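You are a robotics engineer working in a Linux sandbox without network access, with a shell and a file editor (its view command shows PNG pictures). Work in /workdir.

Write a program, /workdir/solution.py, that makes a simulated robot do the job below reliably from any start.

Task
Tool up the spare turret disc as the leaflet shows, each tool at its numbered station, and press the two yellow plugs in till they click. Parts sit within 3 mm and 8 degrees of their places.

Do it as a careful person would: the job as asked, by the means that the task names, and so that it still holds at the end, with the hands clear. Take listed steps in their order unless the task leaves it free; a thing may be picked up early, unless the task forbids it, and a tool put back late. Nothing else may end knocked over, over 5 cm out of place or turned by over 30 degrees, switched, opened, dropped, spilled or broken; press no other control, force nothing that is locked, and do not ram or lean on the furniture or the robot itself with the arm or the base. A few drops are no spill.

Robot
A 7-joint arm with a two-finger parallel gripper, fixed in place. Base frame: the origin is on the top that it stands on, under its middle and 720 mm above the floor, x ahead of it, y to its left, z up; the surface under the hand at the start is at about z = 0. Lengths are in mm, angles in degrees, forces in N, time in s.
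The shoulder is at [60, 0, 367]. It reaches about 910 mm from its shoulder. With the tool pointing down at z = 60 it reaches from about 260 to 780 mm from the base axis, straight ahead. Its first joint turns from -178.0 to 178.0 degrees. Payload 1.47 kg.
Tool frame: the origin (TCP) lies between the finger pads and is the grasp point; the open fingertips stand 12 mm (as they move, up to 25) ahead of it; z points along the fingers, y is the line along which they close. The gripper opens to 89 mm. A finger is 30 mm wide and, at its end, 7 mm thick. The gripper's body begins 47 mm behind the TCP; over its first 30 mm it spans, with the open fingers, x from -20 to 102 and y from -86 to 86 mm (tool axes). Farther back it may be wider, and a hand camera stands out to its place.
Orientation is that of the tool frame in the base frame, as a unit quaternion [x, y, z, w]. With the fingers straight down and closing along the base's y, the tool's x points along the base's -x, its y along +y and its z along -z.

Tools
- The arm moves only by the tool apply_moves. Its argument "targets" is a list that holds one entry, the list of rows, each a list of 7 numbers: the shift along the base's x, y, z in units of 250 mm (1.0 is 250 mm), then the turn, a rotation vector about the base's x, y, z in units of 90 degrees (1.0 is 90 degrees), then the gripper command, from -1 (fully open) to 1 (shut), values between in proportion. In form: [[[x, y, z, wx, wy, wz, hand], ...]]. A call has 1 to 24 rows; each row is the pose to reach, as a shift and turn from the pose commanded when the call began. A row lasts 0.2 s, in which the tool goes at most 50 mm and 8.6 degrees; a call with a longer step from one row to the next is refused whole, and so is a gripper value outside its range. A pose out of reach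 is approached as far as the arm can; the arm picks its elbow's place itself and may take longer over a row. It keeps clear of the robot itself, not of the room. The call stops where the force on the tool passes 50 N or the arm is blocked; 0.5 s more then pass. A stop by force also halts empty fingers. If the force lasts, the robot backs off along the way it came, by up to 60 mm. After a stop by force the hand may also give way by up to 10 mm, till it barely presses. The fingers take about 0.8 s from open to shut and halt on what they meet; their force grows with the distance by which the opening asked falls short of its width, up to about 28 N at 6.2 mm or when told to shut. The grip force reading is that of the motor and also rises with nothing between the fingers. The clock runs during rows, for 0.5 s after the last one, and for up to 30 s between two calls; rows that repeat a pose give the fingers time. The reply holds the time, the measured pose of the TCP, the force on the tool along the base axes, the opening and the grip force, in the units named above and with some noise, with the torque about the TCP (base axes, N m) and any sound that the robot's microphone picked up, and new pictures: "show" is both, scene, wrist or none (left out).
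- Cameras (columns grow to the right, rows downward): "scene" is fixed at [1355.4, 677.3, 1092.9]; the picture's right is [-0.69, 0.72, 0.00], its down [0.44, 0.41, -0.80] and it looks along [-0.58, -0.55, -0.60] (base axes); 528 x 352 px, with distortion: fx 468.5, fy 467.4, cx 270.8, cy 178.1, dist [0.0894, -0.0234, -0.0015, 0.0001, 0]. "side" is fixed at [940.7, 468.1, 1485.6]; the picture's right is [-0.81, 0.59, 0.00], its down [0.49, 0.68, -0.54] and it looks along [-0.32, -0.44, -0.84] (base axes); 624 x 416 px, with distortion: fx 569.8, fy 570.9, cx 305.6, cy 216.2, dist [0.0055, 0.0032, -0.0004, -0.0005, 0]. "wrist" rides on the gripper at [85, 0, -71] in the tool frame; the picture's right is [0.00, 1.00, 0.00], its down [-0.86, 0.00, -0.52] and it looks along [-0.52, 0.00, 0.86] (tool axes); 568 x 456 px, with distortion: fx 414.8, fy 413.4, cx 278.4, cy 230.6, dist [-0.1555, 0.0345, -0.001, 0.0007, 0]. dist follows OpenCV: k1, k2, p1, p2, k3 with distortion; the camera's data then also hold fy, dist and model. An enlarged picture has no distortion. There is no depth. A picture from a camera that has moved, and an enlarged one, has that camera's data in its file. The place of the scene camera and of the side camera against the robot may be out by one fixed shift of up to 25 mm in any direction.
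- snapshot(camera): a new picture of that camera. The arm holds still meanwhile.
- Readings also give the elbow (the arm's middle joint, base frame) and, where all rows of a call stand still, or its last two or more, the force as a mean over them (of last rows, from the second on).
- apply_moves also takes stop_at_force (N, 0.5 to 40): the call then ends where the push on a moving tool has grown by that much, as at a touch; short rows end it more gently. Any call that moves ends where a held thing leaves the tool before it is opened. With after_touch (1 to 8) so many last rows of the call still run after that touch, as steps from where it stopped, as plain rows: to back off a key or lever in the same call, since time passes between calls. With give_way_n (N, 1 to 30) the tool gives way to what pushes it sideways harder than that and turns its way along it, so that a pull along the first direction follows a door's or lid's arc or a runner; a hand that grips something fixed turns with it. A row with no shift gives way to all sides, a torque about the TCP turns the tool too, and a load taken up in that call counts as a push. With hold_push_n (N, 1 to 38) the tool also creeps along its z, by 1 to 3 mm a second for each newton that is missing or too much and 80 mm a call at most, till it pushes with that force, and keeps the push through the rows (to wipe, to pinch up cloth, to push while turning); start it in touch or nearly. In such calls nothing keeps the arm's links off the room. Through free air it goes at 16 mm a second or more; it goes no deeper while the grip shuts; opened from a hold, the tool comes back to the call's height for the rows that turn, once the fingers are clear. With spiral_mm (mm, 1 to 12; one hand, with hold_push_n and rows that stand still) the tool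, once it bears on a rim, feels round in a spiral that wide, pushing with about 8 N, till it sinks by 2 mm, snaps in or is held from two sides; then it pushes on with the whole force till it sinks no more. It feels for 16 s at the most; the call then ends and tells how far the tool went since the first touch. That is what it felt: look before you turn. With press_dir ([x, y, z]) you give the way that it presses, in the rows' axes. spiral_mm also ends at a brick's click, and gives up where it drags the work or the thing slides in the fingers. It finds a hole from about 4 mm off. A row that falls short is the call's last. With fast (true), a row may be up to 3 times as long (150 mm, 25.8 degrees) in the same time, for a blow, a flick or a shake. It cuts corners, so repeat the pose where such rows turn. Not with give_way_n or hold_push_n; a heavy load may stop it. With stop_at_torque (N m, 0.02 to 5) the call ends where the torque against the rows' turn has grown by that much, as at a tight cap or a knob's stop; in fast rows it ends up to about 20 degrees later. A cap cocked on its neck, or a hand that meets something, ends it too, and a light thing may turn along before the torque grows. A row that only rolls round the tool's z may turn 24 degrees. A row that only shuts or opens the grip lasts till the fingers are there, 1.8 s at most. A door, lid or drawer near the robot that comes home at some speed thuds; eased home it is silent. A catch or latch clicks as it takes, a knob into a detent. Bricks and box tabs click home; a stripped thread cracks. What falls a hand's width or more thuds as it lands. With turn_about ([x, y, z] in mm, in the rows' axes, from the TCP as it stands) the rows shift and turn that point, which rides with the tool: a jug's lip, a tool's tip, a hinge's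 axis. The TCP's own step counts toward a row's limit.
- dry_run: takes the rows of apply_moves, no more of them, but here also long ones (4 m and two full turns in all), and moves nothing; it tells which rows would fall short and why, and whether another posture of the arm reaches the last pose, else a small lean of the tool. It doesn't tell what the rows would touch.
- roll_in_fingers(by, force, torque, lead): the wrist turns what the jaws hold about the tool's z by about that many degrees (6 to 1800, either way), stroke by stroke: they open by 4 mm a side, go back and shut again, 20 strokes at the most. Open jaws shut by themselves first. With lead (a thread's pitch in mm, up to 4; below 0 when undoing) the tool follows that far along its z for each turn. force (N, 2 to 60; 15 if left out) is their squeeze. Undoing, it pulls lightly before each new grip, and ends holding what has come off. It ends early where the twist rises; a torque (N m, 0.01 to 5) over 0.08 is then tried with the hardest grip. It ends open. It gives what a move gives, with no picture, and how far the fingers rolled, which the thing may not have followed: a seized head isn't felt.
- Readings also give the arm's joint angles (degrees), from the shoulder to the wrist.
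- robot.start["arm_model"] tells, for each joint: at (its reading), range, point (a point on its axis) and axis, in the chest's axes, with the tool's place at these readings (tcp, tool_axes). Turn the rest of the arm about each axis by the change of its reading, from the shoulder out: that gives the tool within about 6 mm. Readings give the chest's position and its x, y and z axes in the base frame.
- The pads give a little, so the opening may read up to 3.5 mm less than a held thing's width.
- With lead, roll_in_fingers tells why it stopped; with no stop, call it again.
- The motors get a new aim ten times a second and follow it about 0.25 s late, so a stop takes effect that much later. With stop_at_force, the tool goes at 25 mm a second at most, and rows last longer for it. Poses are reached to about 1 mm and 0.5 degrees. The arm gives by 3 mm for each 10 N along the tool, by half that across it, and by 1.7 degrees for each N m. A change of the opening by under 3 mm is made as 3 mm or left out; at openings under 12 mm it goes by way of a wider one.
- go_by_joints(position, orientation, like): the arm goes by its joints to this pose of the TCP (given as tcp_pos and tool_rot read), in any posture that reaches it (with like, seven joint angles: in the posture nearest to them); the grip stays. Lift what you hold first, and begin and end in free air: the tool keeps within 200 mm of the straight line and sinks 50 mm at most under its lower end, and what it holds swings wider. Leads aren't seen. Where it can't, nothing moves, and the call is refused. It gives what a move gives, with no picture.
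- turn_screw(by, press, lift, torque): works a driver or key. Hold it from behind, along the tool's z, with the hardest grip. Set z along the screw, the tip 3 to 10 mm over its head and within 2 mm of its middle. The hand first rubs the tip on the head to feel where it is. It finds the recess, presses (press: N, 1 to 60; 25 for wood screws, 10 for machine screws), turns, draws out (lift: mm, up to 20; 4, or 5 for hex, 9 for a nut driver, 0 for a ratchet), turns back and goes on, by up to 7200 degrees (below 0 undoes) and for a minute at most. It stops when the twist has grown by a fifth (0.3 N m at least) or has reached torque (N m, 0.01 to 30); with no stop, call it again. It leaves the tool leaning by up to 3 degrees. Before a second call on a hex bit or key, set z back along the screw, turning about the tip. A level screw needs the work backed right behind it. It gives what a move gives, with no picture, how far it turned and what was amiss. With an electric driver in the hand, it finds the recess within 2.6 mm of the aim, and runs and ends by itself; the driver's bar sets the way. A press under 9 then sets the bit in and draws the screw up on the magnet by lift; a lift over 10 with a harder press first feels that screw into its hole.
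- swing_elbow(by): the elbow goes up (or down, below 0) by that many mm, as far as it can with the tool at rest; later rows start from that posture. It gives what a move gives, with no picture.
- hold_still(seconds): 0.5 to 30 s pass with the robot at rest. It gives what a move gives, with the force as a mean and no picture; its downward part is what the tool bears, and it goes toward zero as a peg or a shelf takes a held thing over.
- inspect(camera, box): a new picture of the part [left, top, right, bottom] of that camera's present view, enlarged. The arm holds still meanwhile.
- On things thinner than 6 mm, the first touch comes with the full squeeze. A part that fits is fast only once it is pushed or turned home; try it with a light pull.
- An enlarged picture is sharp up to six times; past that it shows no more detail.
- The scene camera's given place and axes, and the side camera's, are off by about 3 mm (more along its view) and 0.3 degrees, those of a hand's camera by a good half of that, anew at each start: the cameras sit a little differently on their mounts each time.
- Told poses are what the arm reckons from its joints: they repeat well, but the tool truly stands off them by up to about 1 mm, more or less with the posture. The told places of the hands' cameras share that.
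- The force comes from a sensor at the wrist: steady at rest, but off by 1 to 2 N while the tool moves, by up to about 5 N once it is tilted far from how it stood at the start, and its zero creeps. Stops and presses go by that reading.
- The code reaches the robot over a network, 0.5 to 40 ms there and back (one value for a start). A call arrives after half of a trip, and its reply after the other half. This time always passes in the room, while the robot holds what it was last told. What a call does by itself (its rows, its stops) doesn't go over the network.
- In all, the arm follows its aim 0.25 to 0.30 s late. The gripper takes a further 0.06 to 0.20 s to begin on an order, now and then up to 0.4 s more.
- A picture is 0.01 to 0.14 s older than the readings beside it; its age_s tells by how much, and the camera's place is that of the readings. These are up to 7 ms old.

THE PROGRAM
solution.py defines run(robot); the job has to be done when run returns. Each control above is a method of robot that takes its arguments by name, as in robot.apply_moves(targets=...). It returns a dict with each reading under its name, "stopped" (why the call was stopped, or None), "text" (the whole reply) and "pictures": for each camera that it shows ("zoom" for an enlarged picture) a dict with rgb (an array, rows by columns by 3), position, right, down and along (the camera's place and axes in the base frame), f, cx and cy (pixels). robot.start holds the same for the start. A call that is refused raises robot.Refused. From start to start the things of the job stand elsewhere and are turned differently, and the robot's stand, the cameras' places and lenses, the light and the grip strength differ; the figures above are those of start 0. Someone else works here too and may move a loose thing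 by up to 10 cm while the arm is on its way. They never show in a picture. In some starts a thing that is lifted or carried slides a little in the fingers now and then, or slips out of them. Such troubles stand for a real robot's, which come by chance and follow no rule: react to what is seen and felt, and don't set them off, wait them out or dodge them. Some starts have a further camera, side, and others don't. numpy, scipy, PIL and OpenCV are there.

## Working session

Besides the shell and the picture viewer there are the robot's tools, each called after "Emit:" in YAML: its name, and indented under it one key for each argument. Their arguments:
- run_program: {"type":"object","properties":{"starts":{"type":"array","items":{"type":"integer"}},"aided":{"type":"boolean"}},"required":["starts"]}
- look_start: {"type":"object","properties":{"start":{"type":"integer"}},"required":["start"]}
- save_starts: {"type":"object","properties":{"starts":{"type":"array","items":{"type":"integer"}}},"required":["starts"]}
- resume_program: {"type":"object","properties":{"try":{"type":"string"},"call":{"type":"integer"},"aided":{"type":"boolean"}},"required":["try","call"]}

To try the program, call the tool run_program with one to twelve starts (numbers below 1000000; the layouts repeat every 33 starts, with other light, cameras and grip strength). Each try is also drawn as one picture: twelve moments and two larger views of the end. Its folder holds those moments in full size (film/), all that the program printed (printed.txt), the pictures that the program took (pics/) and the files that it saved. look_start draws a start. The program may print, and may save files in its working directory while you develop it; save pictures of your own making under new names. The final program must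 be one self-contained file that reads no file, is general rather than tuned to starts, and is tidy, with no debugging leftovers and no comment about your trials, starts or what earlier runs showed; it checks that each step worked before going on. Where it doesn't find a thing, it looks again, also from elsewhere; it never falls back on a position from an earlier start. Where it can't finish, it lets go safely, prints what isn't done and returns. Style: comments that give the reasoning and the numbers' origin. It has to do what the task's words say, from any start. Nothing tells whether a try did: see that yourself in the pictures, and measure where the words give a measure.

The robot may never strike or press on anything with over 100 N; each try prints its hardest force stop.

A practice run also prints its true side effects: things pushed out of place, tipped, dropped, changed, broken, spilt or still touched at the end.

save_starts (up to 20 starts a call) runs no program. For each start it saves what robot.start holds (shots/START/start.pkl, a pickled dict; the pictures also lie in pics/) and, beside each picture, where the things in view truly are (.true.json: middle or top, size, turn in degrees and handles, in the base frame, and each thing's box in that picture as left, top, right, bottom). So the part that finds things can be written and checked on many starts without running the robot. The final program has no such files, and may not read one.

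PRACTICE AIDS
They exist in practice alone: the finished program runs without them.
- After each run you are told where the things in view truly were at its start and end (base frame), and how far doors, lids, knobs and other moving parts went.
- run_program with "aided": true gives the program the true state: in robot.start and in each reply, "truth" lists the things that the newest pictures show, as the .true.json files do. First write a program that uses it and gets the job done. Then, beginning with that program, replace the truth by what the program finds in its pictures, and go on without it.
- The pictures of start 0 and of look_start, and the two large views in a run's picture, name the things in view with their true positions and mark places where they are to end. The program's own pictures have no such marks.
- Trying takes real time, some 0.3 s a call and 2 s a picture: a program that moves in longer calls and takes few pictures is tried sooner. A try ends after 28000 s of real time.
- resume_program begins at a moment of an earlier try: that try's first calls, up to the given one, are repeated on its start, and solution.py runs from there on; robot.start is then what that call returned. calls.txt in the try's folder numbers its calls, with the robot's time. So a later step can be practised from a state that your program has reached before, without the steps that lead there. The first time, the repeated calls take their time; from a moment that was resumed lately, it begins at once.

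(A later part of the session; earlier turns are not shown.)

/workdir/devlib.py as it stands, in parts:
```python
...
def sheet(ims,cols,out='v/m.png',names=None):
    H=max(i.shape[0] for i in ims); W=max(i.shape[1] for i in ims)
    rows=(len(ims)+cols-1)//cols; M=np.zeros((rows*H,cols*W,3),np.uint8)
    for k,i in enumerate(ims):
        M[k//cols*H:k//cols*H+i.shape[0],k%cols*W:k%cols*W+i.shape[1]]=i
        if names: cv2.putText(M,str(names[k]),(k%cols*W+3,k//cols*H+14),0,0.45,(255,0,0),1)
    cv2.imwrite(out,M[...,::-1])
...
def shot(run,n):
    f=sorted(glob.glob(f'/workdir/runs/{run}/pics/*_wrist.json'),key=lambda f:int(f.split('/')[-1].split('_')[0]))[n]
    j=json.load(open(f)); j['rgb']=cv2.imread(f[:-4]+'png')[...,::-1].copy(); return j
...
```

View /workdir/v/m1.png

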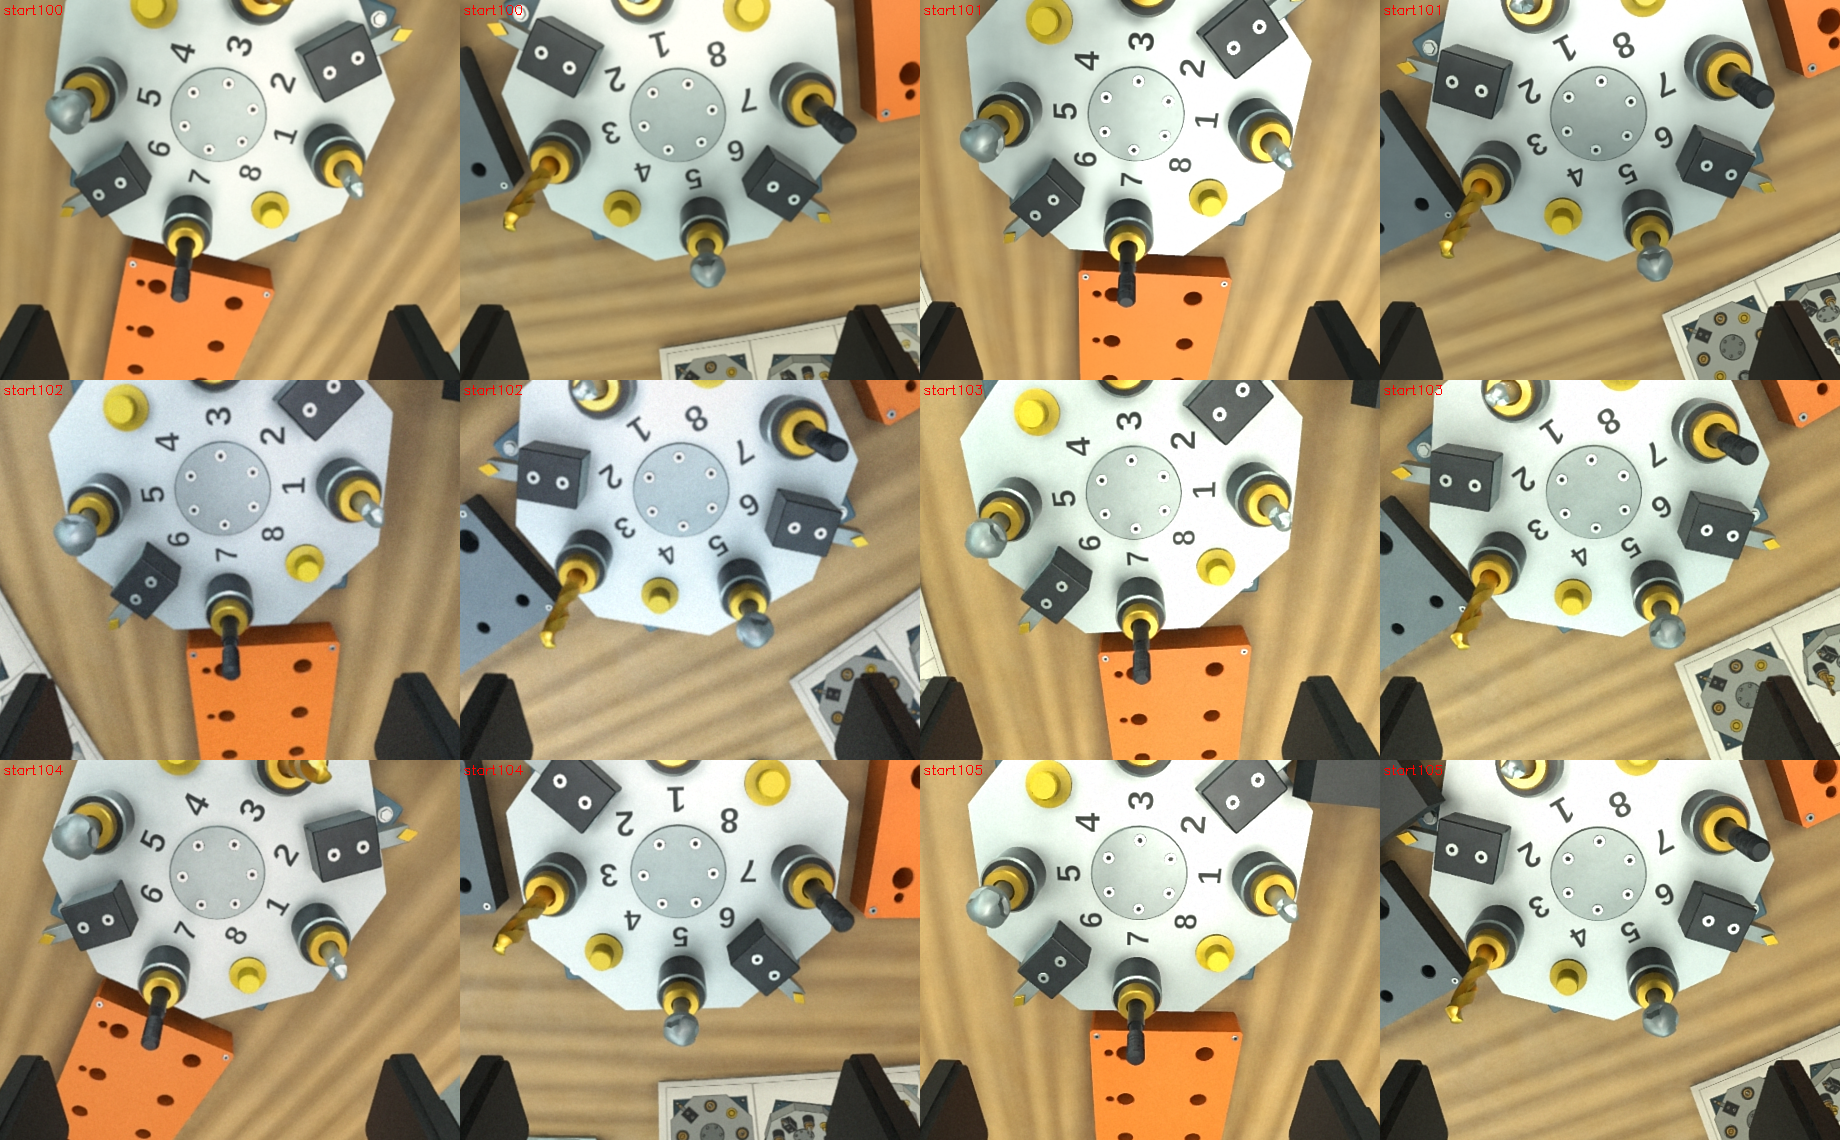

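View /workdir/v/m.png

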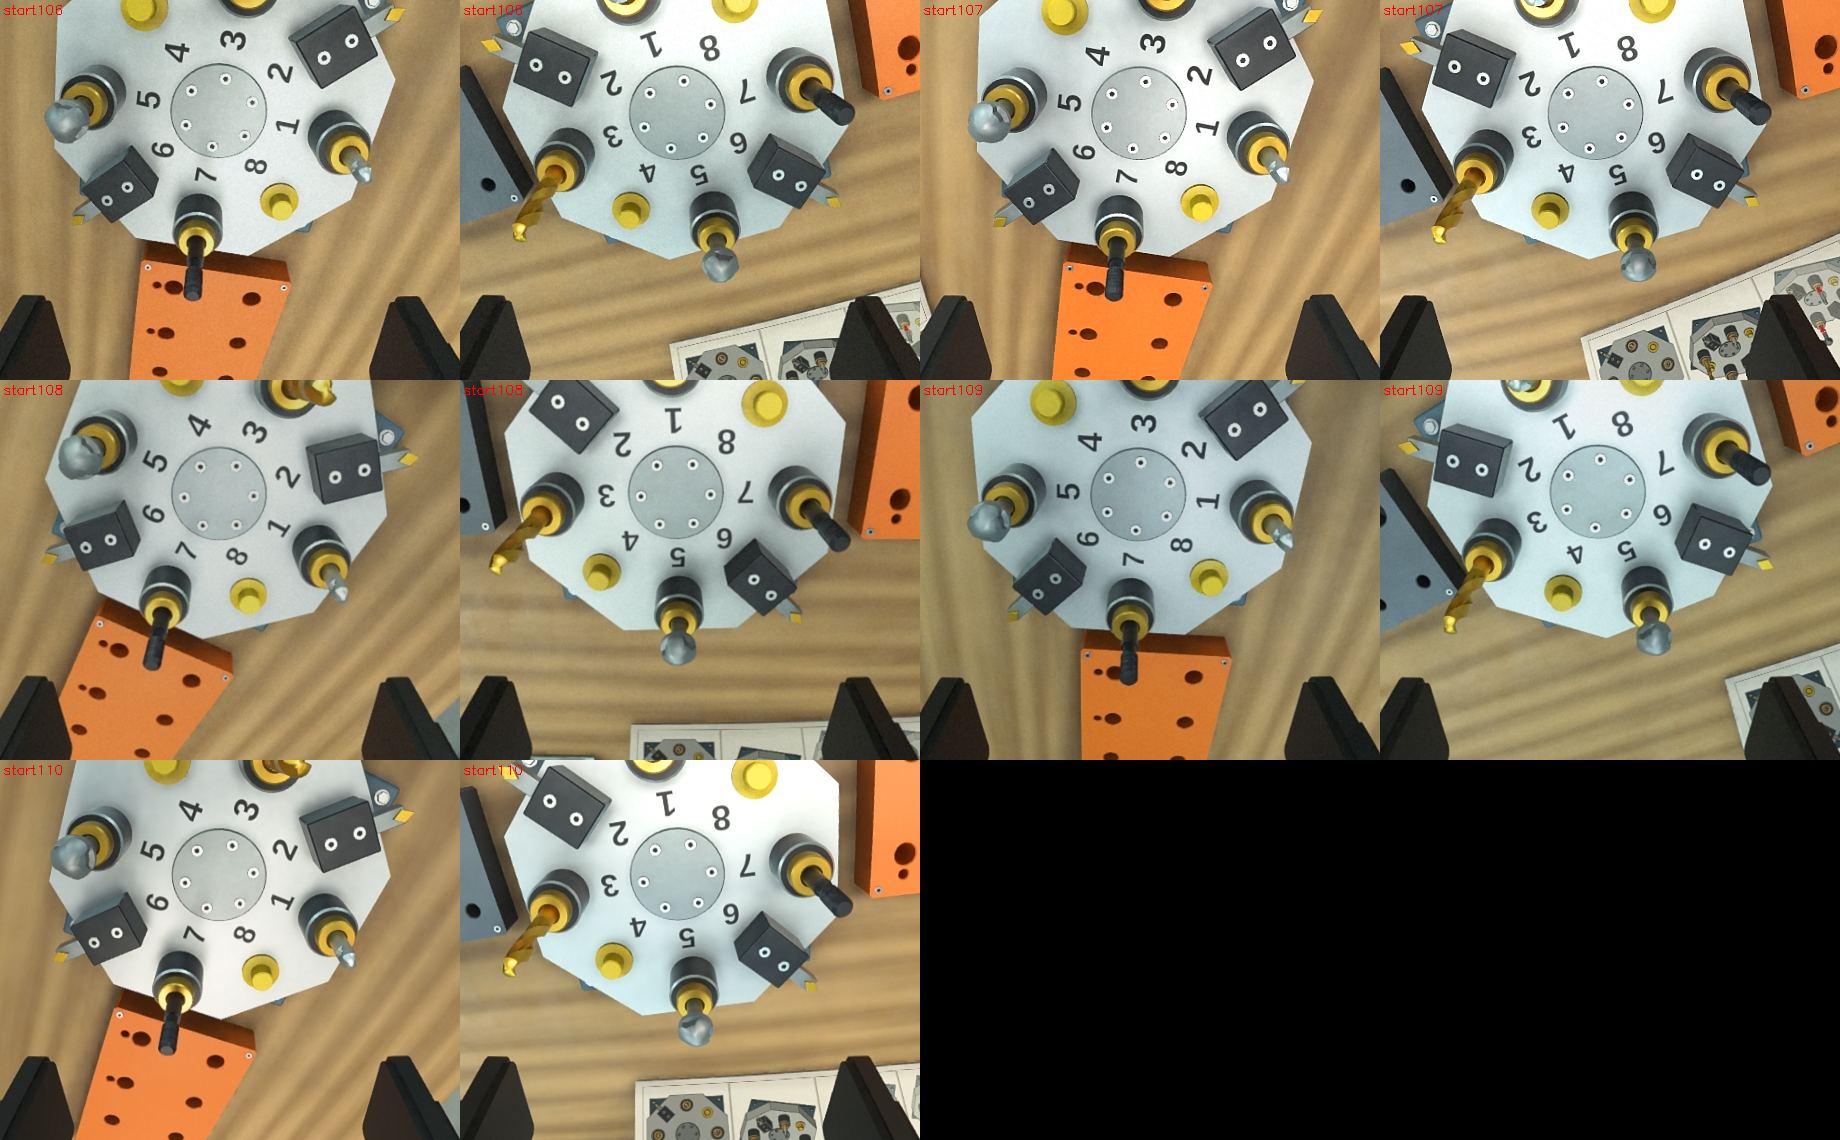

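Emit:
run_program:
  starts: [111,112,113,114,115,116,117,118,119,120,121]
  aided: false

```text
start 111: the program ran to its end; ended at 676 s after 397 calls; force stops 0; side effects: none; picture: runs/038_start111/film.png
truly, at the start (base frame, mm): round tool holder middle [436.0, -160.0, 38.0], turned 180.0 degrees; brass reducing sleeve middle [262.0, -83.0, 19.0], turned -145.0 degrees; spot drill middle [-43.0, -236.0, 45.0], turned 180.0 degrees; round tool holder middle [331.0, -9.0, 32.0], turned -154.0 degrees; brass reducing sleeve middle [-63.0, -386.0, 19.0], turned 47.0 degrees; twist drill middle [69.0, -236.0, 66.0], turned 180.0 degrees; round tool holder middle [418.0, 0.0, 32.0], turned 72.0 degrees; brass reducing sleeve middle [-108.0, -287.0, 19.0], turned -139.0 degrees; countersink middle [91.0, -305.0, 44.0], turned -120.0 degrees; round tool holder middle [531.0, -439.0, 32.0], turned -38.0 degrees; brass reducing sleeve middle [20.0, -406.0, 19.0], turned 4.0 degrees; thread tap middle [13.0, -236.0, 56.0], turned 180.0 degrees; square turning holder middle [417.0, -358.0, 18.0], turned -63.0 degrees; square turning holder middle [752.0, -265.0, 33.0], turned 72.0 degrees; yellow blanking plug middle [568.0, -240.0, 39.0], turned 180.0 degrees; yellow blanking plug middle [634.0, -240.0, 39.0], turned 180.0 degrees
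truly, at the end (base frame, mm): round tool holder middle [160.0, -230.0, 52.0], turned 146.0 degrees; brass reducing sleeve middle [249.0, -141.0, 77.0], turned -88.0 degrees; spot drill middle [249.0, -140.0, 96.0], turned -90.0 degrees; round tool holder middle [340.0, -230.0, 52.0], turned 154.0 degrees; brass reducing sleeve middle [249.0, -320.0, 77.0], turned 93.0 degrees; twist drill middle [159.0, -230.0, 117.0], turned -148.0 degrees; round tool holder middle [250.0, -320.0, 52.0], turned 44.0 degrees; brass reducing sleeve middle [159.0, -230.0, 77.0], turned -113.0 degrees; countersink middle [249.0, -320.0, 100.0], turned -100.0 degrees; round tool holder middle [250.0, -140.0, 52.0], turned -39.0 degrees; brass reducing sleeve middle [339.0, -230.0, 77.0], turned 51.0 degrees; thread tap middle [339.0, -230.0, 107.0], turned -89.0 degrees; square turning holder middle [324.0, -304.0, 53.0], turned -46.0 degrees; square turning holder middle [176.0, -156.0, 53.0], turned 136.0 degrees; yellow blanking plug middle [186.0, -294.0, 53.0], turned 152.0 degrees; yellow blanking plug middle [314.0, -166.0, 53.0], turned 165.0 degrees
The disc is tooled up.

start 112: the program ran to its end; ended at 742 s after 427 calls; force stops 0; side effects: none; picture: runs/038_start112/film.png
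truly, at the start (base frame, mm): round tool holder middle [430.0, -172.0, 20.0], turned 144.0 degrees; spot drill middle [7.0, -286.0, 45.0], turned 180.0 degrees; round tool holder middle [411.0, -378.0, 40.0], turned -111.0 degrees; brass reducing sleeve middle [-130.0, -243.0, 19.0], turned 28.0 degrees; twist drill middle [119.0, -286.0, 66.0], turned 180.0 degrees; round tool holder middle [498.0, -67.0, 32.0], turned -97.0 degrees; brass reducing sleeve middle [29.0, -325.0, 20.0], turned 79.0 degrees; countersink middle [-82.0, -410.0, 44.0], turned -4.0 degrees; round tool holder middle [760.0, -131.0, 32.0], turned -23.0 degrees; brass reducing sleeve middle [165.0, -443.0, 19.0], turned 126.0 degrees; thread tap middle [63.0, -286.0, 56.0], turned 180.0 degrees; square turning holder middle [656.0, -437.0, 33.0], turned -94.0 degrees; square turning holder middle [535.0, -358.0, 33.0], turned 57.0 degrees; yellow blanking plug middle [618.0, -290.0, 39.0], turned 180.0 degrees; yellow blanking plug middle [684.0, -290.0, 39.0], turned 180.0 degrees
truly, at the end (base frame, mm): round tool holder middle [210.0, -280.0, 52.0], turned 149.0 degrees; brass reducing sleeve middle [390.0, -280.0, 77.0], turned 32.0 degrees; spot drill middle [299.0, -190.0, 96.0], turned -106.0 degrees; round tool holder middle [390.0, -280.0, 52.0], turned -130.0 degrees; brass reducing sleeve middle [299.0, -190.0, 77.0], turned 120.0 degrees; twist drill middle [209.0, -279.0, 117.0], turned -161.0 degrees; round tool holder middle [300.0, -370.0, 52.0], turned -112.0 degrees; brass reducing sleeve middle [209.0, -280.0, 77.0], turned 117.0 degrees; countersink middle [300.0, -370.0, 100.0], turned 39.0 degrees; round tool holder middle [300.0, -190.0, 52.0], turned -29.0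 degrees; brass reducing sleeve middle [300.0, -370.0, 77.0], turned 134.0 degrees; thread tap middle [390.0, -280.0, 107.0], turned 172.0 degrees; square turning holder middle [226.0, -206.0, 53.0], turned 135.0 degrees; square turning holder middle [374.0, -355.0, 53.0], turned -45.0 degrees; yellow blanking plug middle [236.0, -344.0, 53.0], turned 153.0 degrees; yellow blanking plug middle [364.0, -217.0, 53.0], turned 180.0 degrees
The disc is tooled up.

start 113: the program ran to its end; ended at 703 s after 416 calls; force stops 0; side effects: none; picture: runs/038_start113/film.png
truly, at the start (base frame, mm): round tool holder middle [331.0, 340.0, 32.0], turned -69.0 degrees; brass reducing sleeve middle [298.0, -172.0, 19.0], turned -113.0 degrees; spot drill middle [172.0, -162.0, 45.0], turned -135.0 degrees; round tool holder middle [461.0, 169.0, 36.0], turned -120.0 degrees; brass reducing sleeve middle [247.0, -249.0, 19.0], turned -121.0 degrees; twist drill middle [251.0, -83.0, 66.0], turned -135.0 degrees; round tool holder middle [345.0, 250.0, 32.0], turned 43.0 degrees; brass reducing sleeve middle [177.0, 83.0, 19.0], turned 104.0 degrees; countersink middle [441.0, -98.0, 44.0], turned 41.0 degrees; round tool holder middle [745.0, 358.0, 32.0], turned 121.0 degrees; brass reducing sleeve middle [134.0, -322.0, 19.0], turned 151.0 degrees; thread tap middle [211.0, -122.0, 56.0], turned -135.0 degrees; square turning holder middle [591.0, 30.0, 33.0], turned -127.0 degrees; square turning holder middle [498.0, 436.0, 33.0], turned 143.0 degrees; yellow blanking plug middle [607.0, 267.0, 39.0], turned -135.0 degrees; yellow blanking plug middle [653.0, 314.0, 39.0], turned -135.0 degrees
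truly, at the end (base frame, mm): round tool holder middle [311.0, -14.0, 52.0], turned -143.0 degrees; brass reducing sleeve middle [310.0, -14.0, 77.0], turned -84.0 degrees; spot drill middle [311.0, 113.0, 96.0], turned -35.0 degrees; round tool holder middle [438.0, -14.0, 52.0], turned -150.0 degrees; brass reducing sleeve middle [311.0, 113.0, 77.0], turned -30.0 degrees; twist drill middle [310.0, -14.0, 117.0], turned -111.0 degrees; round tool holder middle [311.0, 113.0, 52.0], turned 37.0 degrees; brass reducing sleeve middle [438.0, 113.0, 77.0], turned 78.0 degrees; countersink middle [438.0, -15.0, 100.0], turned 50.0 degrees; round tool holder middle [438.0, 113.0, 52.0], turned 150.0 degrees; brass reducing sleeve middle [438.0, -15.0, 77.0], turned -136.0 degrees; thread tap middle [438.0, 113.0, 107.0], turned -46.0 degrees; square turning holder middle [270.0, 49.0, 53.0], turned 180.0 degrees; square turning holder middle [480.0, 49.0, 53.0], turned 0.0 degrees; yellow blanking plug middle [375.0, -40.0, 53.0], turned -164.0 degrees; yellow blanking plug middle [375.0, 140.0, 53.0], turned -131.0 degrees
The disc is tooled up.

start 114: the program ran to its end; ended at 829 s after 467 calls; force stops 0; side effects: none; picture: runs/038_start114/film.png
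truly, at the start (base frame, mm): round tool holder middle [486.0, 373.0, 32.0], turned -36.0 degrees; brass reducing sleeve middle [164.0, 22.0, 19.0], turned -116.0 degrees; spot drill middle [172.0, -233.0, 45.0], turned -135.0 degrees; round tool holder middle [775.0, 285.0, 32.0], turned 60.0 degrees; brass reducing sleeve middle [333.0, -258.0, 19.0], turned 92.0 degrees; twist drill middle [251.0, -153.0, 66.0], turned -135.0 degrees; round tool holder middle [287.0, 196.0, 32.0], turned -115.0 degrees; brass reducing sleeve middle [176.0, -293.0, 19.0], turned -80.0 degrees; countersink middle [298.0, -310.0, 44.0], turned -134.0 degrees; round tool holder middle [779.0, 150.0, 32.0], turned -63.0 degrees; brass reducing sleeve middle [-3.0, -262.0, 19.0], turned -101.0 degrees; thread tap middle [211.0, -193.0, 56.0], turned -135.0 degrees; square turning holder middle [666.0, 97.0, 18.0], turned -129.0 degrees; square turning holder middle [415.0, 264.0, 35.0], turned -90.0 degrees; yellow blanking plug middle [607.0, 197.0, 39.0], turned -135.0 degrees; yellow blanking plug middle [653.0, 243.0, 39.0], turned -135.0 degrees
truly, at the end (base frame, mm): round tool holder middle [438.0, -85.0, 52.0], turned -66.0 degrees; brass reducing sleeve middle [438.0, -84.0, 77.0], turned 176.0 degrees; spot drill middle [311.0, 43.0, 96.0], turned -45.0 degrees; round tool holder middle [438.0, 43.0, 52.0], turned 11.0 degrees; brass reducing sleeve middle [311.0, -84.0, 77.0], turned 149.0 degrees; twist drill middle [311.0, -84.0, 117.0], turned -106.0 degrees; round tool holder middle [311.0, -85.0, 52.0], turned 111.0 degrees; brass reducing sleeve middle [438.0, 43.0, 77.0], turned -36.0 degrees; countersink middle [438.0, -84.0, 100.0], turned -104.0 degrees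; round tool holder middle [311.0, 42.0, 52.0], turned 14.0 degrees; brass reducing sleeve middle [311.0, 43.0, 77.0], turned 34.0 degrees; thread tap middle [438.0, 43.0, 107.0], turned -43.0 degrees; square turning holder middle [480.0, -21.0, 53.0], turned 0.0 degrees; square turning holder middle [270.0, -21.0, 53.0], turned -180.0 degrees; yellow blanking plug middle [375.0, -111.0, 53.0], turned -163.0 degrees; yellow blanking plug middle [375.0, 69.0, 53.0], turned -143.0 degrees
The disc is tooled up.

start 115: the program ran to its end; ended at 1042 s after 590 calls; force stops 0; side effects: none; picture: runs/038_start115/film.png
truly, at the start (base frame, mm): round tool holder middle [380.0, -455.0, 32.0], turned -171.0 degrees; brass reducing sleeve middle [209.0, -141.0, 19.0], turned -117.0 degrees; spot drill middle [-93.0, -286.0, 45.0], turned 180.0 degrees; round tool holder middle [396.0, -88.0, 32.0], turned -139.0 degrees; brass reducing sleeve middle [-98.0, -482.0, 19.0], turned -19.0 degrees; twist drill middle [19.0, -286.0, 66.0], turned 180.0 degrees; round tool holder middle [549.0, -104.0, 32.0], turned -157.0 degrees; brass reducing sleeve middle [-33.0, -353.0, 19.0], turned -168.0 degrees; countersink middle [13.0, -465.0, 44.0], turned -111.0 degrees; round tool holder middle [714.0, -268.0, 32.0], turned 159.0 degrees; brass reducing sleeve middle [-185.0, -374.0, 19.0], turned -52.0 degrees; thread tap middle [-37.0, -286.0, 56.0], turned 180.0 degrees; square turning holder middle [463.0, -464.0, 33.0], turned 156.0 degrees; square turning holder middle [364.0, -6.0, 33.0], turned 84.0 degrees; yellow blanking plug middle [518.0, -290.0, 39.0], turned 180.0 degrees; yellow blanking plug middle [584.0, -290.0, 39.0], turned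 180.0 degrees
truly, at the end (base frame, mm): round tool holder middle [290.0, -280.0, 52.0], turned -170.0 degrees; brass reducing sleeve middle [201.0, -371.0, 77.0], turned -104.0 degrees; spot drill middle [200.0, -190.0, 96.0], turned -127.0 degrees; round tool holder middle [200.0, -190.0, 52.0], turned -142.0 degrees; brass reducing sleeve middle [110.0, -280.0, 77.0], turned 8.0 degrees; twist drill middle [110.0, -280.0, 117.0], turned -150.0 degrees; round tool holder middle [110.0, -280.0, 52.0], turned 137.0 degrees; brass reducing sleeve middle [291.0, -281.0, 77.0], turned -110.0 degrees; countersink middle [201.0, -370.0, 100.0], turned -97.0 degrees; round tool holder middle [200.0, -370.0, 52.0], turned 71.0 degrees; brass reducing sleeve middle [200.0, -190.0, 77.0], turned 8.0 degrees; thread tap middle [290.0, -281.0, 107.0], turned -90.0 degrees; square turning holder middle [274.0, -354.0, 53.0], turned -45.0 degrees; square turning holder middle [125.0, -206.0, 53.0], turned 135.0 degrees; yellow blanking plug middle [136.0, -344.0, 53.0], turned 132.0 degrees; yellow blanking plug middle [264.0, -216.0, 53.0], turned 161.0 degrees
round holder at station 1: the hand met something on its way down to the round holder
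round holder at station 1: the hand met something on its way down to the round holder
The disc is tooled up.

start 116: the program ran to its end; ended at 682 s after 402 calls; force stops 0; side effects: none; picture: runs/038_start116/film.png
truly, at the start (base frame, mm): round tool holder middle [645.0, -140.0, 32.0], turned 48.0 degrees; spot drill middle [-43.0, -286.0, 45.0], turned 180.0 degrees; round tool holder middle [729.0, -251.0, 32.0], turned -23.0 degrees; brass reducing sleeve middle [61.0, -445.0, 19.0], turned -150.0 degrees; twist drill middle [69.0, -286.0, 66.0], turned 180.0 degrees; round tool holder middle [544.0, -385.0, 32.0], turned -55.0 degrees; brass reducing sleeve middle [-52.0, -392.0, 19.0], turned 166.0 degrees; countersink middle [194.0, -433.0, 44.0], turned 162.0 degrees; round tool holder middle [669.0, -465.0, 32.0], turned -75.0 degrees; thread tap middle [13.0, -286.0, 56.0], turned 180.0 degrees; square turning holder middle [488.0, -59.0, 33.0], turned -114.0 degrees; square turning holder middle [302.0, -109.0, 33.0], turned 157.0 degrees; yellow blanking plug middle [568.0, -290.0, 39.0], turned 180.0 degrees; yellow blanking plug middle [634.0, -290.0, 39.0], turned 180.0 degrees; leaflet middle [455.0, -636.0, 133.0], turned 174.0 degrees
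truly, at the end (base frame, mm): round tool holder middle [250.0, -370.0, 52.0], turned 32.0 degrees; brass reducing sleeve middle [339.0, -280.0, 77.0], turned -58.0 degrees; spot drill middle [249.0, -190.0, 96.0], turned -93.0 degrees; round tool holder middle [340.0, -280.0, 52.0], turned -74.0 degrees; brass reducing sleeve middle [249.0, -370.0, 77.0], turned -118.0 degrees; twist drill middle [159.0, -280.0, 117.0], turned -174.0 degrees; round tool holder middle [160.0, -280.0, 52.0], turned -92.0 degrees; brass reducing sleeve middle [249.0, -190.0, 77.0], turned -128.0 degrees; countersink middle [249.0, -370.0, 100.0], turned 173.0 degrees; round tool holder middle [250.0, -190.0, 52.0], turned 171.0 degrees; brass reducing sleeve middle [160.0, -280.0, 77.0], turned -133.0 degrees; thread tap middle [339.0, -280.0, 107.0], turned -85.0 degrees; square turning holder middle [324.0, -355.0, 53.0], turned -45.0 degrees; square turning holder middle [176.0, -206.0, 53.0], turned 135.0 degrees; yellow blanking plug middle [186.0, -344.0, 53.0], turned 130.0 degrees; yellow blanking plug middle [314.0, -216.0, 53.0], turned 163.0 degrees
The disc is tooled up.

start 117: the program ran to its end; ended at 862 s after 493 calls; force stops 0; side effects: none; picture: runs/038_start117/film.png
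truly, at the start (base frame, mm): round tool holder middle [431.0, -101.0, 20.0], turned -147.0 degrees; brass reducing sleeve middle [377.0, -52.0, 12.0], turned 21.0 degrees; spot drill middle [7.0, -236.0, 45.0], turned 180.0 degrees; round tool holder middle [560.0, -7.0, 32.0], turned 41.0 degrees; brass reducing sleeve middle [7.0, -284.0, 19.0], turned 31.0 degrees; twist drill middle [119.0, -236.0, 66.0], turned 180.0 degrees; round tool holder middle [699.0, -101.0, 32.0], turned -64.0 degrees; brass reducing sleeve middle [96.0, -275.0, 20.0], turned 167.0 degrees; countersink middle [105.0, -337.0, 44.0], turned -144.0 degrees; round tool holder middle [684.0, -160.0, 38.0], turned 180.0 degrees; brass reducing sleeve middle [166.0, -325.0, 12.0], turned 88.0 degrees; thread tap middle [63.0, -236.0, 56.0], turned 180.0 degrees; square turning holder middle [490.0, -359.0, 18.0], turned -34.0 degrees; square turning holder middle [759.0, -250.0, 33.0], turned 139.0 degrees; yellow blanking plug middle [618.0, -240.0, 39.0], turned 180.0 degrees; yellow blanking plug middle [684.0, -240.0, 39.0], turned 180.0 degrees
truly, at the end (base frame, mm): round tool holder middle [210.0, -230.0, 52.0], turned -113.0 degrees; brass reducing sleeve middle [299.0, -140.0, 77.0], turned 45.0 degrees; spot drill middle [299.0, -140.0, 96.0], turned -87.0 degrees; round tool holder middle [390.0, -230.0, 52.0], turned -152.0 degrees; brass reducing sleeve middle [300.0, -320.0, 77.0], turned 64.0 degrees; twist drill middle [210.0, -229.0, 117.0], turned -166.0 degrees; round tool holder middle [300.0, -320.0, 52.0], turned -6.0 degrees; brass reducing sleeve middle [210.0, -229.0, 77.0], turned -168.0 degrees; countersink middle [300.0, -320.0, 100.0], turned -115.0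 degrees; round tool holder middle [300.0, -140.0, 52.0], turned 165.0 degrees; brass reducing sleeve middle [390.0, -231.0, 77.0], turned 106.0 degrees; thread tap middle [390.0, -230.0, 107.0], turned -80.0 degrees; square turning holder middle [374.0, -304.0, 53.0], turned -46.0 degrees; square turning holder middle [226.0, -156.0, 53.0], turned 135.0 degrees; yellow blanking plug middle [236.0, -294.0, 53.0], turned 143.0 degrees; yellow blanking plug middle [364.0, -167.0, 53.0], turned 170.0 degrees
The disc is tooled up.

start 118: the program ran to its end; ended at 691 s after 400 calls; force stops 0; side effects: none; picture: runs/038_start118/film.png
truly, at the start (base frame, mm): round tool holder middle [496.0, -81.0, 32.0], turned 87.0 degrees; brass reducing sleeve middle [-143.0, -274.0, 19.0], turned 177.0 degrees; spot drill middle [7.0, -286.0, 45.0], turned 180.0 degrees; round tool holder middle [528.0, -445.0, 32.0], turned -139.0 degrees; brass reducing sleeve middle [63.0, -214.0, 25.0], turned 180.0 degrees; twist drill middle [119.0, -286.0, 66.0], turned 180.0 degrees; round tool holder middle [680.0, -351.0, 32.0], turned 111.0 degrees; brass reducing sleeve middle [45.0, -384.0, 19.0], turned -8.0 degrees; countersink middle [128.0, -361.0, 44.0], turned 114.0 degrees; round tool holder middle [383.0, -105.0, 32.0], turned 78.0 degrees; brass reducing sleeve middle [24.0, -334.0, 19.0], turned -77.0 degrees; thread tap middle [63.0, -286.0, 56.0], turned 180.0 degrees; square turning holder middle [287.0, -86.0, 33.0], turned 80.0 degrees; square turning holder middle [346.0, -451.0, 33.0], turned 14.0 degrees; yellow blanking plug middle [618.0, -290.0, 39.0], turned 180.0 degrees; yellow blanking plug middle [684.0, -290.0, 39.0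], turned 180.0 degrees
truly, at the end (base frame, mm): round tool holder middle [300.0, -370.0, 52.0], turned 75.0 degrees; brass reducing sleeve middle [300.0, -369.0, 77.0], turned -105.0 degrees; spot drill middle [300.0, -190.0, 96.0], turned -91.0 degrees; round tool holder middle [300.0, -190.0, 52.0], turned -131.0 degrees; brass reducing sleeve middle [390.0, -280.0, 77.0], turned -143.0 degrees; twist drill middle [210.0, -280.0, 117.0], turned -158.0 degrees; round tool holder middle [390.0, -280.0, 52.0], turned 139.0 degrees; brass reducing sleeve middle [300.0, -190.0, 77.0], turned 39.0 degrees; countersink middle [300.0, -369.0, 100.0], turned 129.0 degrees; round tool holder middle [210.0, -280.0, 52.0], turned 31.0 degrees; brass reducing sleeve middle [210.0, -280.0, 77.0], turned -43.0 degrees; thread tap middle [390.0, -280.0, 107.0], turned 175.0 degrees; square turning holder middle [226.0, -206.0, 53.0], turned 135.0 degrees; square turning holder middle [374.0, -355.0, 53.0], turned -45.0 degrees; yellow blanking plug middle [236.0, -344.0, 53.0], turned 146.0 degrees; yellow blanking plug middle [364.0, -217.0, 53.0], turned 169.0 degrees
The disc is tooled up.

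start 119: the program ran to its end; ended at 828 s after 454 calls; force stops 0; side effects: none; picture: runs/038_start119/film.png
truly, at the start (base frame, mm): round tool holder middle [812.0, 294.0, 32.0], turned -135.0 degrees; brass reducing sleeve middle [344.0, -109.0, 19.0], turned 26.0 degrees; spot drill middle [207.0, -127.0, 45.0], turned -135.0 degrees; round tool holder middle [604.0, 31.0, 32.0], turned 112.0 degrees; brass reducing sleeve middle [222.0, 75.0, 19.0], turned -63.0 degrees; twist drill middle [286.0, -47.0, 66.0], turned -135.0 degrees; round tool holder middle [290.0, 257.0, 32.0], turned -108.0 degrees; countersink middle [297.0, -307.0, 44.0], turned -165.0 degrees; round tool holder middle [408.0, 390.0, 32.0], turned 141.0 degrees; brass reducing sleeve middle [313.0, -243.0, 19.0], turned -47.0 degrees; thread tap middle [247.0, -87.0, 56.0], turned -135.0 degrees; square turning holder middle [762.0, 119.0, 33.0], turned 117.0 degrees; square turning holder middle [672.0, 522.0, 33.0], turned 10.0 degrees; yellow blanking plug middle [642.0, 303.0, 39.0], turned -135.0 degrees; yellow blanking plug middle [689.0, 349.0, 39.0], turned -135.0 degrees; leaflet middle [759.0, -107.0, 133.0], turned -136.0 degrees
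truly, at the end (base frame, mm): round tool holder middle [346.0, 21.0, 52.0], turned 16.0 degrees; brass reducing sleeve middle [346.0, 22.0, 77.0], turned 53.0 degrees; spot drill middle [346.0, 149.0, 96.0], turned -44.0 degrees; round tool holder middle [473.0, 21.0, 52.0], turned 124.0 degrees; brass reducing sleeve middle [346.0, 149.0, 77.0], turned -7.0 degrees; twist drill middle [346.0, 22.0, 117.0], turned -125.0 degrees; round tool holder middle [346.0, 148.0, 52.0], turned -128.0 degrees; brass reducing sleeve middle [473.0, 21.0, 77.0], turned 105.0 degrees; countersink middle [473.0, 22.0, 100.0], turned -115.0 degrees; round tool holder middle [474.0, 148.0, 52.0], turned 80.0 degrees; brass reducing sleeve middle [473.0, 148.0, 77.0], turned 32.0 degrees; thread tap middle [473.0, 148.0, 107.0], turned -37.0 degrees; square turning holder middle [515.0, 85.0, 53.0], turned 0.0 degrees; square turning holder middle [305.0, 85.0, 53.0], turned 180.0 degrees; yellow blanking plug middle [410.0, 175.0, 53.0], turned -128.0 degrees; yellow blanking plug middle [410.0, -5.0, 53.0], turned -168.0 degrees
square holder at station 2: the square holder slipped out of the fingers
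sleeve at station 1: the sleeve slipped out of the fingers
The disc is tooled up.

start 120: the program ran to its end; ended at 748 s after 435 calls; force stops 0; side effects: none; picture: runs/038_start120/film.png
truly, at the start (base frame, mm): round tool holder middle [386.0, -392.0, 32.0], turned 48.0 degrees; brass reducing sleeve middle [254.0, -50.0, 19.0], turned -139.0 degrees; spot drill middle [-43.0, -236.0, 45.0], turned 180.0 degrees; round tool holder middle [436.0, -160.0, 38.0], turned 80.0 degrees; brass reducing sleeve middle [17.0, -278.0, 19.0], turned 30.0 degrees; twist drill middle [69.0, -236.0, 66.0], turned 180.0 degrees; round tool holder middle [423.0, -16.0, 32.0], turned -76.0 degrees; countersink middle [92.0, -322.0, 44.0], turned 1.0 degrees; round tool holder middle [458.0, -342.0, 32.0], turned 29.0 degrees; brass reducing sleeve middle [161.0, -54.0, 19.0], turned 116.0 degrees; thread tap middle [13.0, -236.0, 56.0], turned 180.0 degrees; square turning holder middle [616.0, -38.0, 33.0], turned 142.0 degrees; square turning holder middle [474.0, -26.0, 33.0], turned 85.0 degrees; yellow blanking plug middle [568.0, -240.0, 39.0], turned 180.0 degrees; yellow blanking plug middle [634.0, -240.0, 39.0], turned 180.0 degrees; leaflet middle [483.0, -577.0, 133.0], turned -167.0 degrees
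truly, at the end (base frame, mm): round tool holder middle [250.0, -320.0, 52.0], turned 62.0 degrees; brass reducing sleeve middle [250.0, -319.0, 77.0], turned 178.0 degrees; spot drill middle [249.0, -140.0, 96.0], turned -88.0 degrees; round tool holder middle [340.0, -230.0, 52.0], turned 38.0 degrees; brass reducing sleeve middle [161.0, -230.0, 77.0], turned 63.0 degrees; twist drill middle [160.0, -230.0, 117.0], turned -155.0 degrees; round tool holder middle [160.0, -230.0, 52.0], turned -28.0 degrees; brass reducing sleeve middle [250.0, -140.0, 77.0], turned -33.0 degrees; countersink middle [250.0, -319.0, 100.0], turned 25.0 degrees; round tool holder middle [250.0, -140.0, 52.0], turned 52.0 degrees; brass reducing sleeve middle [340.0, -230.0, 77.0], turned 91.0 degrees; thread tap middle [340.0, -230.0, 107.0], turned -74.0 degrees; square turning holder middle [176.0, -156.0, 53.0], turned 135.0 degrees; square turning holder middle [324.0, -305.0, 53.0], turned -45.0 degrees; yellow blanking plug middle [186.0, -294.0, 53.0], turned 141.0 degrees; yellow blanking plug middle [314.0, -166.0, 53.0], turned 176.0 degrees
The disc is tooled up.

start 121: the program ran to its end; ended at 740 s after 429 calls; force stops 0; side effects: none; picture: runs/038_start121/film.png
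truly, at the start (base frame, mm): round tool holder middle [555.0, -330.0, 32.0], turned 118.0 degrees; brass reducing sleeve middle [154.0, -87.0, 19.0], turned -67.0 degrees; spot drill middle [7.0, -236.0, 45.0], turned 180.0 degrees; round tool holder middle [592.0, -95.0, 32.0], turned 172.0 degrees; twist drill middle [119.0, -236.0, 66.0], turned 180.0 degrees; round tool holder middle [321.0, 12.0, 32.0], turned 146.0 degrees; brass reducing sleeve middle [107.0, -323.0, 19.0], turned -151.0 degrees; countersink middle [-90.0, -336.0, 44.0], turned -134.0 degrees; round tool holder middle [666.0, -299.0, 32.0], turned -45.0 degrees; brass reducing sleeve middle [49.0, -344.0, 19.0], turned 80.0 degrees; thread tap middle [63.0, -236.0, 56.0], turned 180.0 degrees; square turning holder middle [564.0, -415.0, 33.0], turned 9.0 degrees; square turning holder middle [530.0, -10.0, 33.0], turned -76.0 degrees; yellow blanking plug middle [618.0, -240.0, 39.0], turned 180.0 degrees; yellow blanking plug middle [684.0, -240.0, 39.0], turned 180.0 degrees
truly, at the end (base frame, mm): round tool holder middle [210.0, -230.0, 52.0], turned 94.0 degrees; brass reducing sleeve middle [300.0, -320.0, 77.0], turned -168.0 degrees; spot drill middle [300.0, -140.0, 96.0], turned -86.0 degrees; round tool holder middle [390.0, -230.0, 52.0], turned -171.0 degrees; brass reducing sleeve middle [210.0, -231.0, 77.0], turned -155.0 degrees; twist drill middle [210.0, -230.0, 117.0], turned -169.0 degrees; round tool holder middle [300.0, -320.0, 52.0], turned 120.0 degrees; brass reducing sleeve middle [300.0, -140.0, 77.0], turned -106.0 degrees; countersink middle [301.0, -320.0, 100.0], turned -74.0 degrees; round tool holder middle [300.0, -140.0, 52.0], turned -150.0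 degrees; brass reducing sleeve middle [391.0, -230.0, 77.0], turned 133.0 degrees; thread tap middle [390.0, -230.0, 107.0], turned -75.0 degrees; square turning holder middle [374.0, -305.0, 53.0], turned -45.0 degrees; square turning holder middle [226.0, -156.0, 53.0], turned 135.0 degrees; yellow blanking plug middle [236.0, -294.0, 53.0], turned 136.0 degrees; yellow blanking plug middle [364.0, -166.0, 53.0], turned 167.0 degrees
The disc is tooled up.
```

```bash
cd /workdir; ls runs/038_start115 | head -20; head -3 runs/038_start115/calls.txt | cut -c1-300; ls runs/038_start115/pics | wc -l; awk '{print}' runs/038_start115/calls.txt | sed -n 150,330p | cut -c1-110 | grep -n "snapshot" | awk '{printf "%s ", $0; if (NR%4==0) print ""}' | head -30
```

```text
calls.txt
film
film.png
pics
printed.txt
solution.py
1 2.2 s apply_moves
2 6.4 s go_by_joints
3 6.4 s snapshot
412
1:150 257.1 s snapshot 3:152 263.4 s snapshot 11:160 276.5 s snapshot 13:162 278.7 s snapshot 
18:167 286.8 s snapshot 20:169 289.0 s snapshot 22:171 292.8 s snapshot 24:173 305.3 s snapshot 
30:179 313.3 s snapshot 32:181 316.2 s snapshot 34:183 328.3 s snapshot 40:189 336.3 s snapshot 
42:191 339.2 s snapshot 45:194 352.1 s snapshot 54:203 367.5 s snapshot 61:210 378.2 s snapshot 
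63:212 381.8 s snapshot 65:214 386.6 s snapshot 73:222 400.1 s snapshot 75:224 402.6 s snapshot 
80:229 409.9 s snapshot 83:232 412.8 s snapshot 85:234 415.8 s snapshot 87:236 424.1 s snapshot 
89:238 426.2 s snapshot 91:240 428.6 s snapshot 93:242 430.7 s snapshot 95:244 433.3 s snapshot 
97:246 436.2 s snapshot 99:248 438.4 s snapshot 101:250 440.6 s snapshot 103:252 442.7 s snapshot 
105:254 445.7 s snapshot 107:256 447.8 s snapshot 109:258 449.3 s snapshot 111:260 477.6 s snapshot 
113:262 481.2 s snapshot 115:264 487.5 s snapshot 122:271 497.5 s snapshot 124:273 499.5 s snapshot 
129:278 507.2 s snapshot 131:280 510.4 s snapshot 133:282 514.0 s snapshot 135:284 518.0 s snapshot 
142:291 530.5 s snapshot 144:293 532.5 s snapshot 149:298 540.0 s snapshot 151:300 541.9 s snapshot 
153:302 545.5 s snapshot 155:304 547.6 s snapshot 157:306 551.2 s snapshot 159:308 556.8 s snapshot 
161:310 559.3 s snapshot 163:312 566.8 s snapshot 171:320 580.2 s snapshot 173:322 581.8 s snapshot 
180:329 591.9 s snapshot 
```

View /workdir/runs/038_start115/film.png

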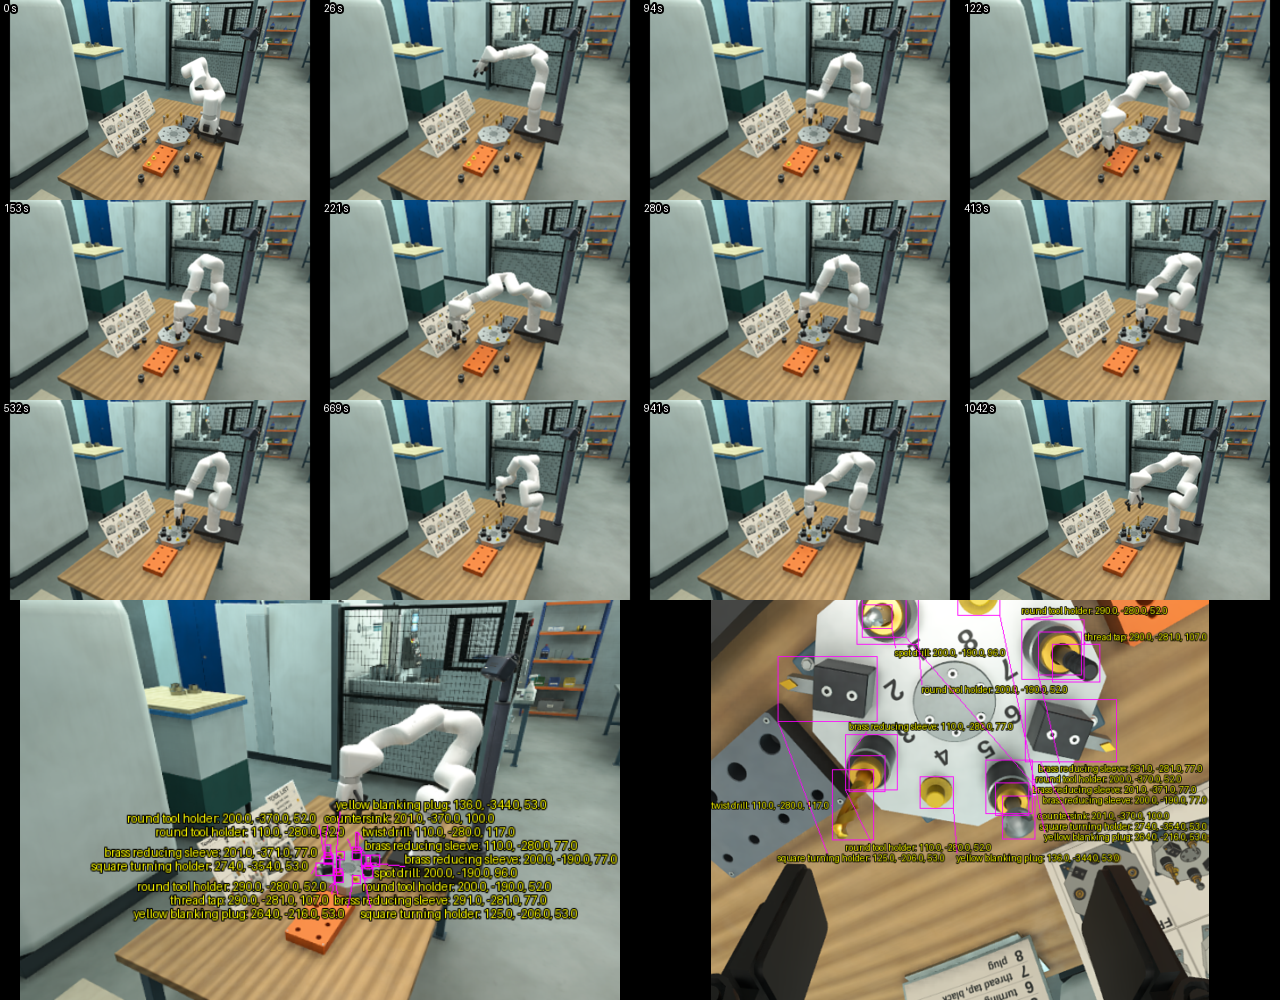

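```bash
cd /workdir && cat > t52.py <<'E'
from devlib import *
run=sys.argv[1]; a,b=int(sys.argv[2]),int(sys.argv[3])
calls=[l.split() for l in open(f'runs/{run}/calls.txt')]
snaps=[c for c in calls if c[3]=='snapshot']
ims=[];names=[]
for k,c in enumerate(snaps):
    if a<=int(c[0])<=b:
        j=shot(run,k+1); ims.append(cv2.resize(j['rgb'],None,fx=.66,fy=.66,interpolation=cv2.INTER_AREA)); names.append(f'{c[0]} {c[1]} {np.int_(j["position"])}')
sheet(ims,5,names=names)
E
python3 t52.py 038_start115 167 234
```

```text
(no output)
```

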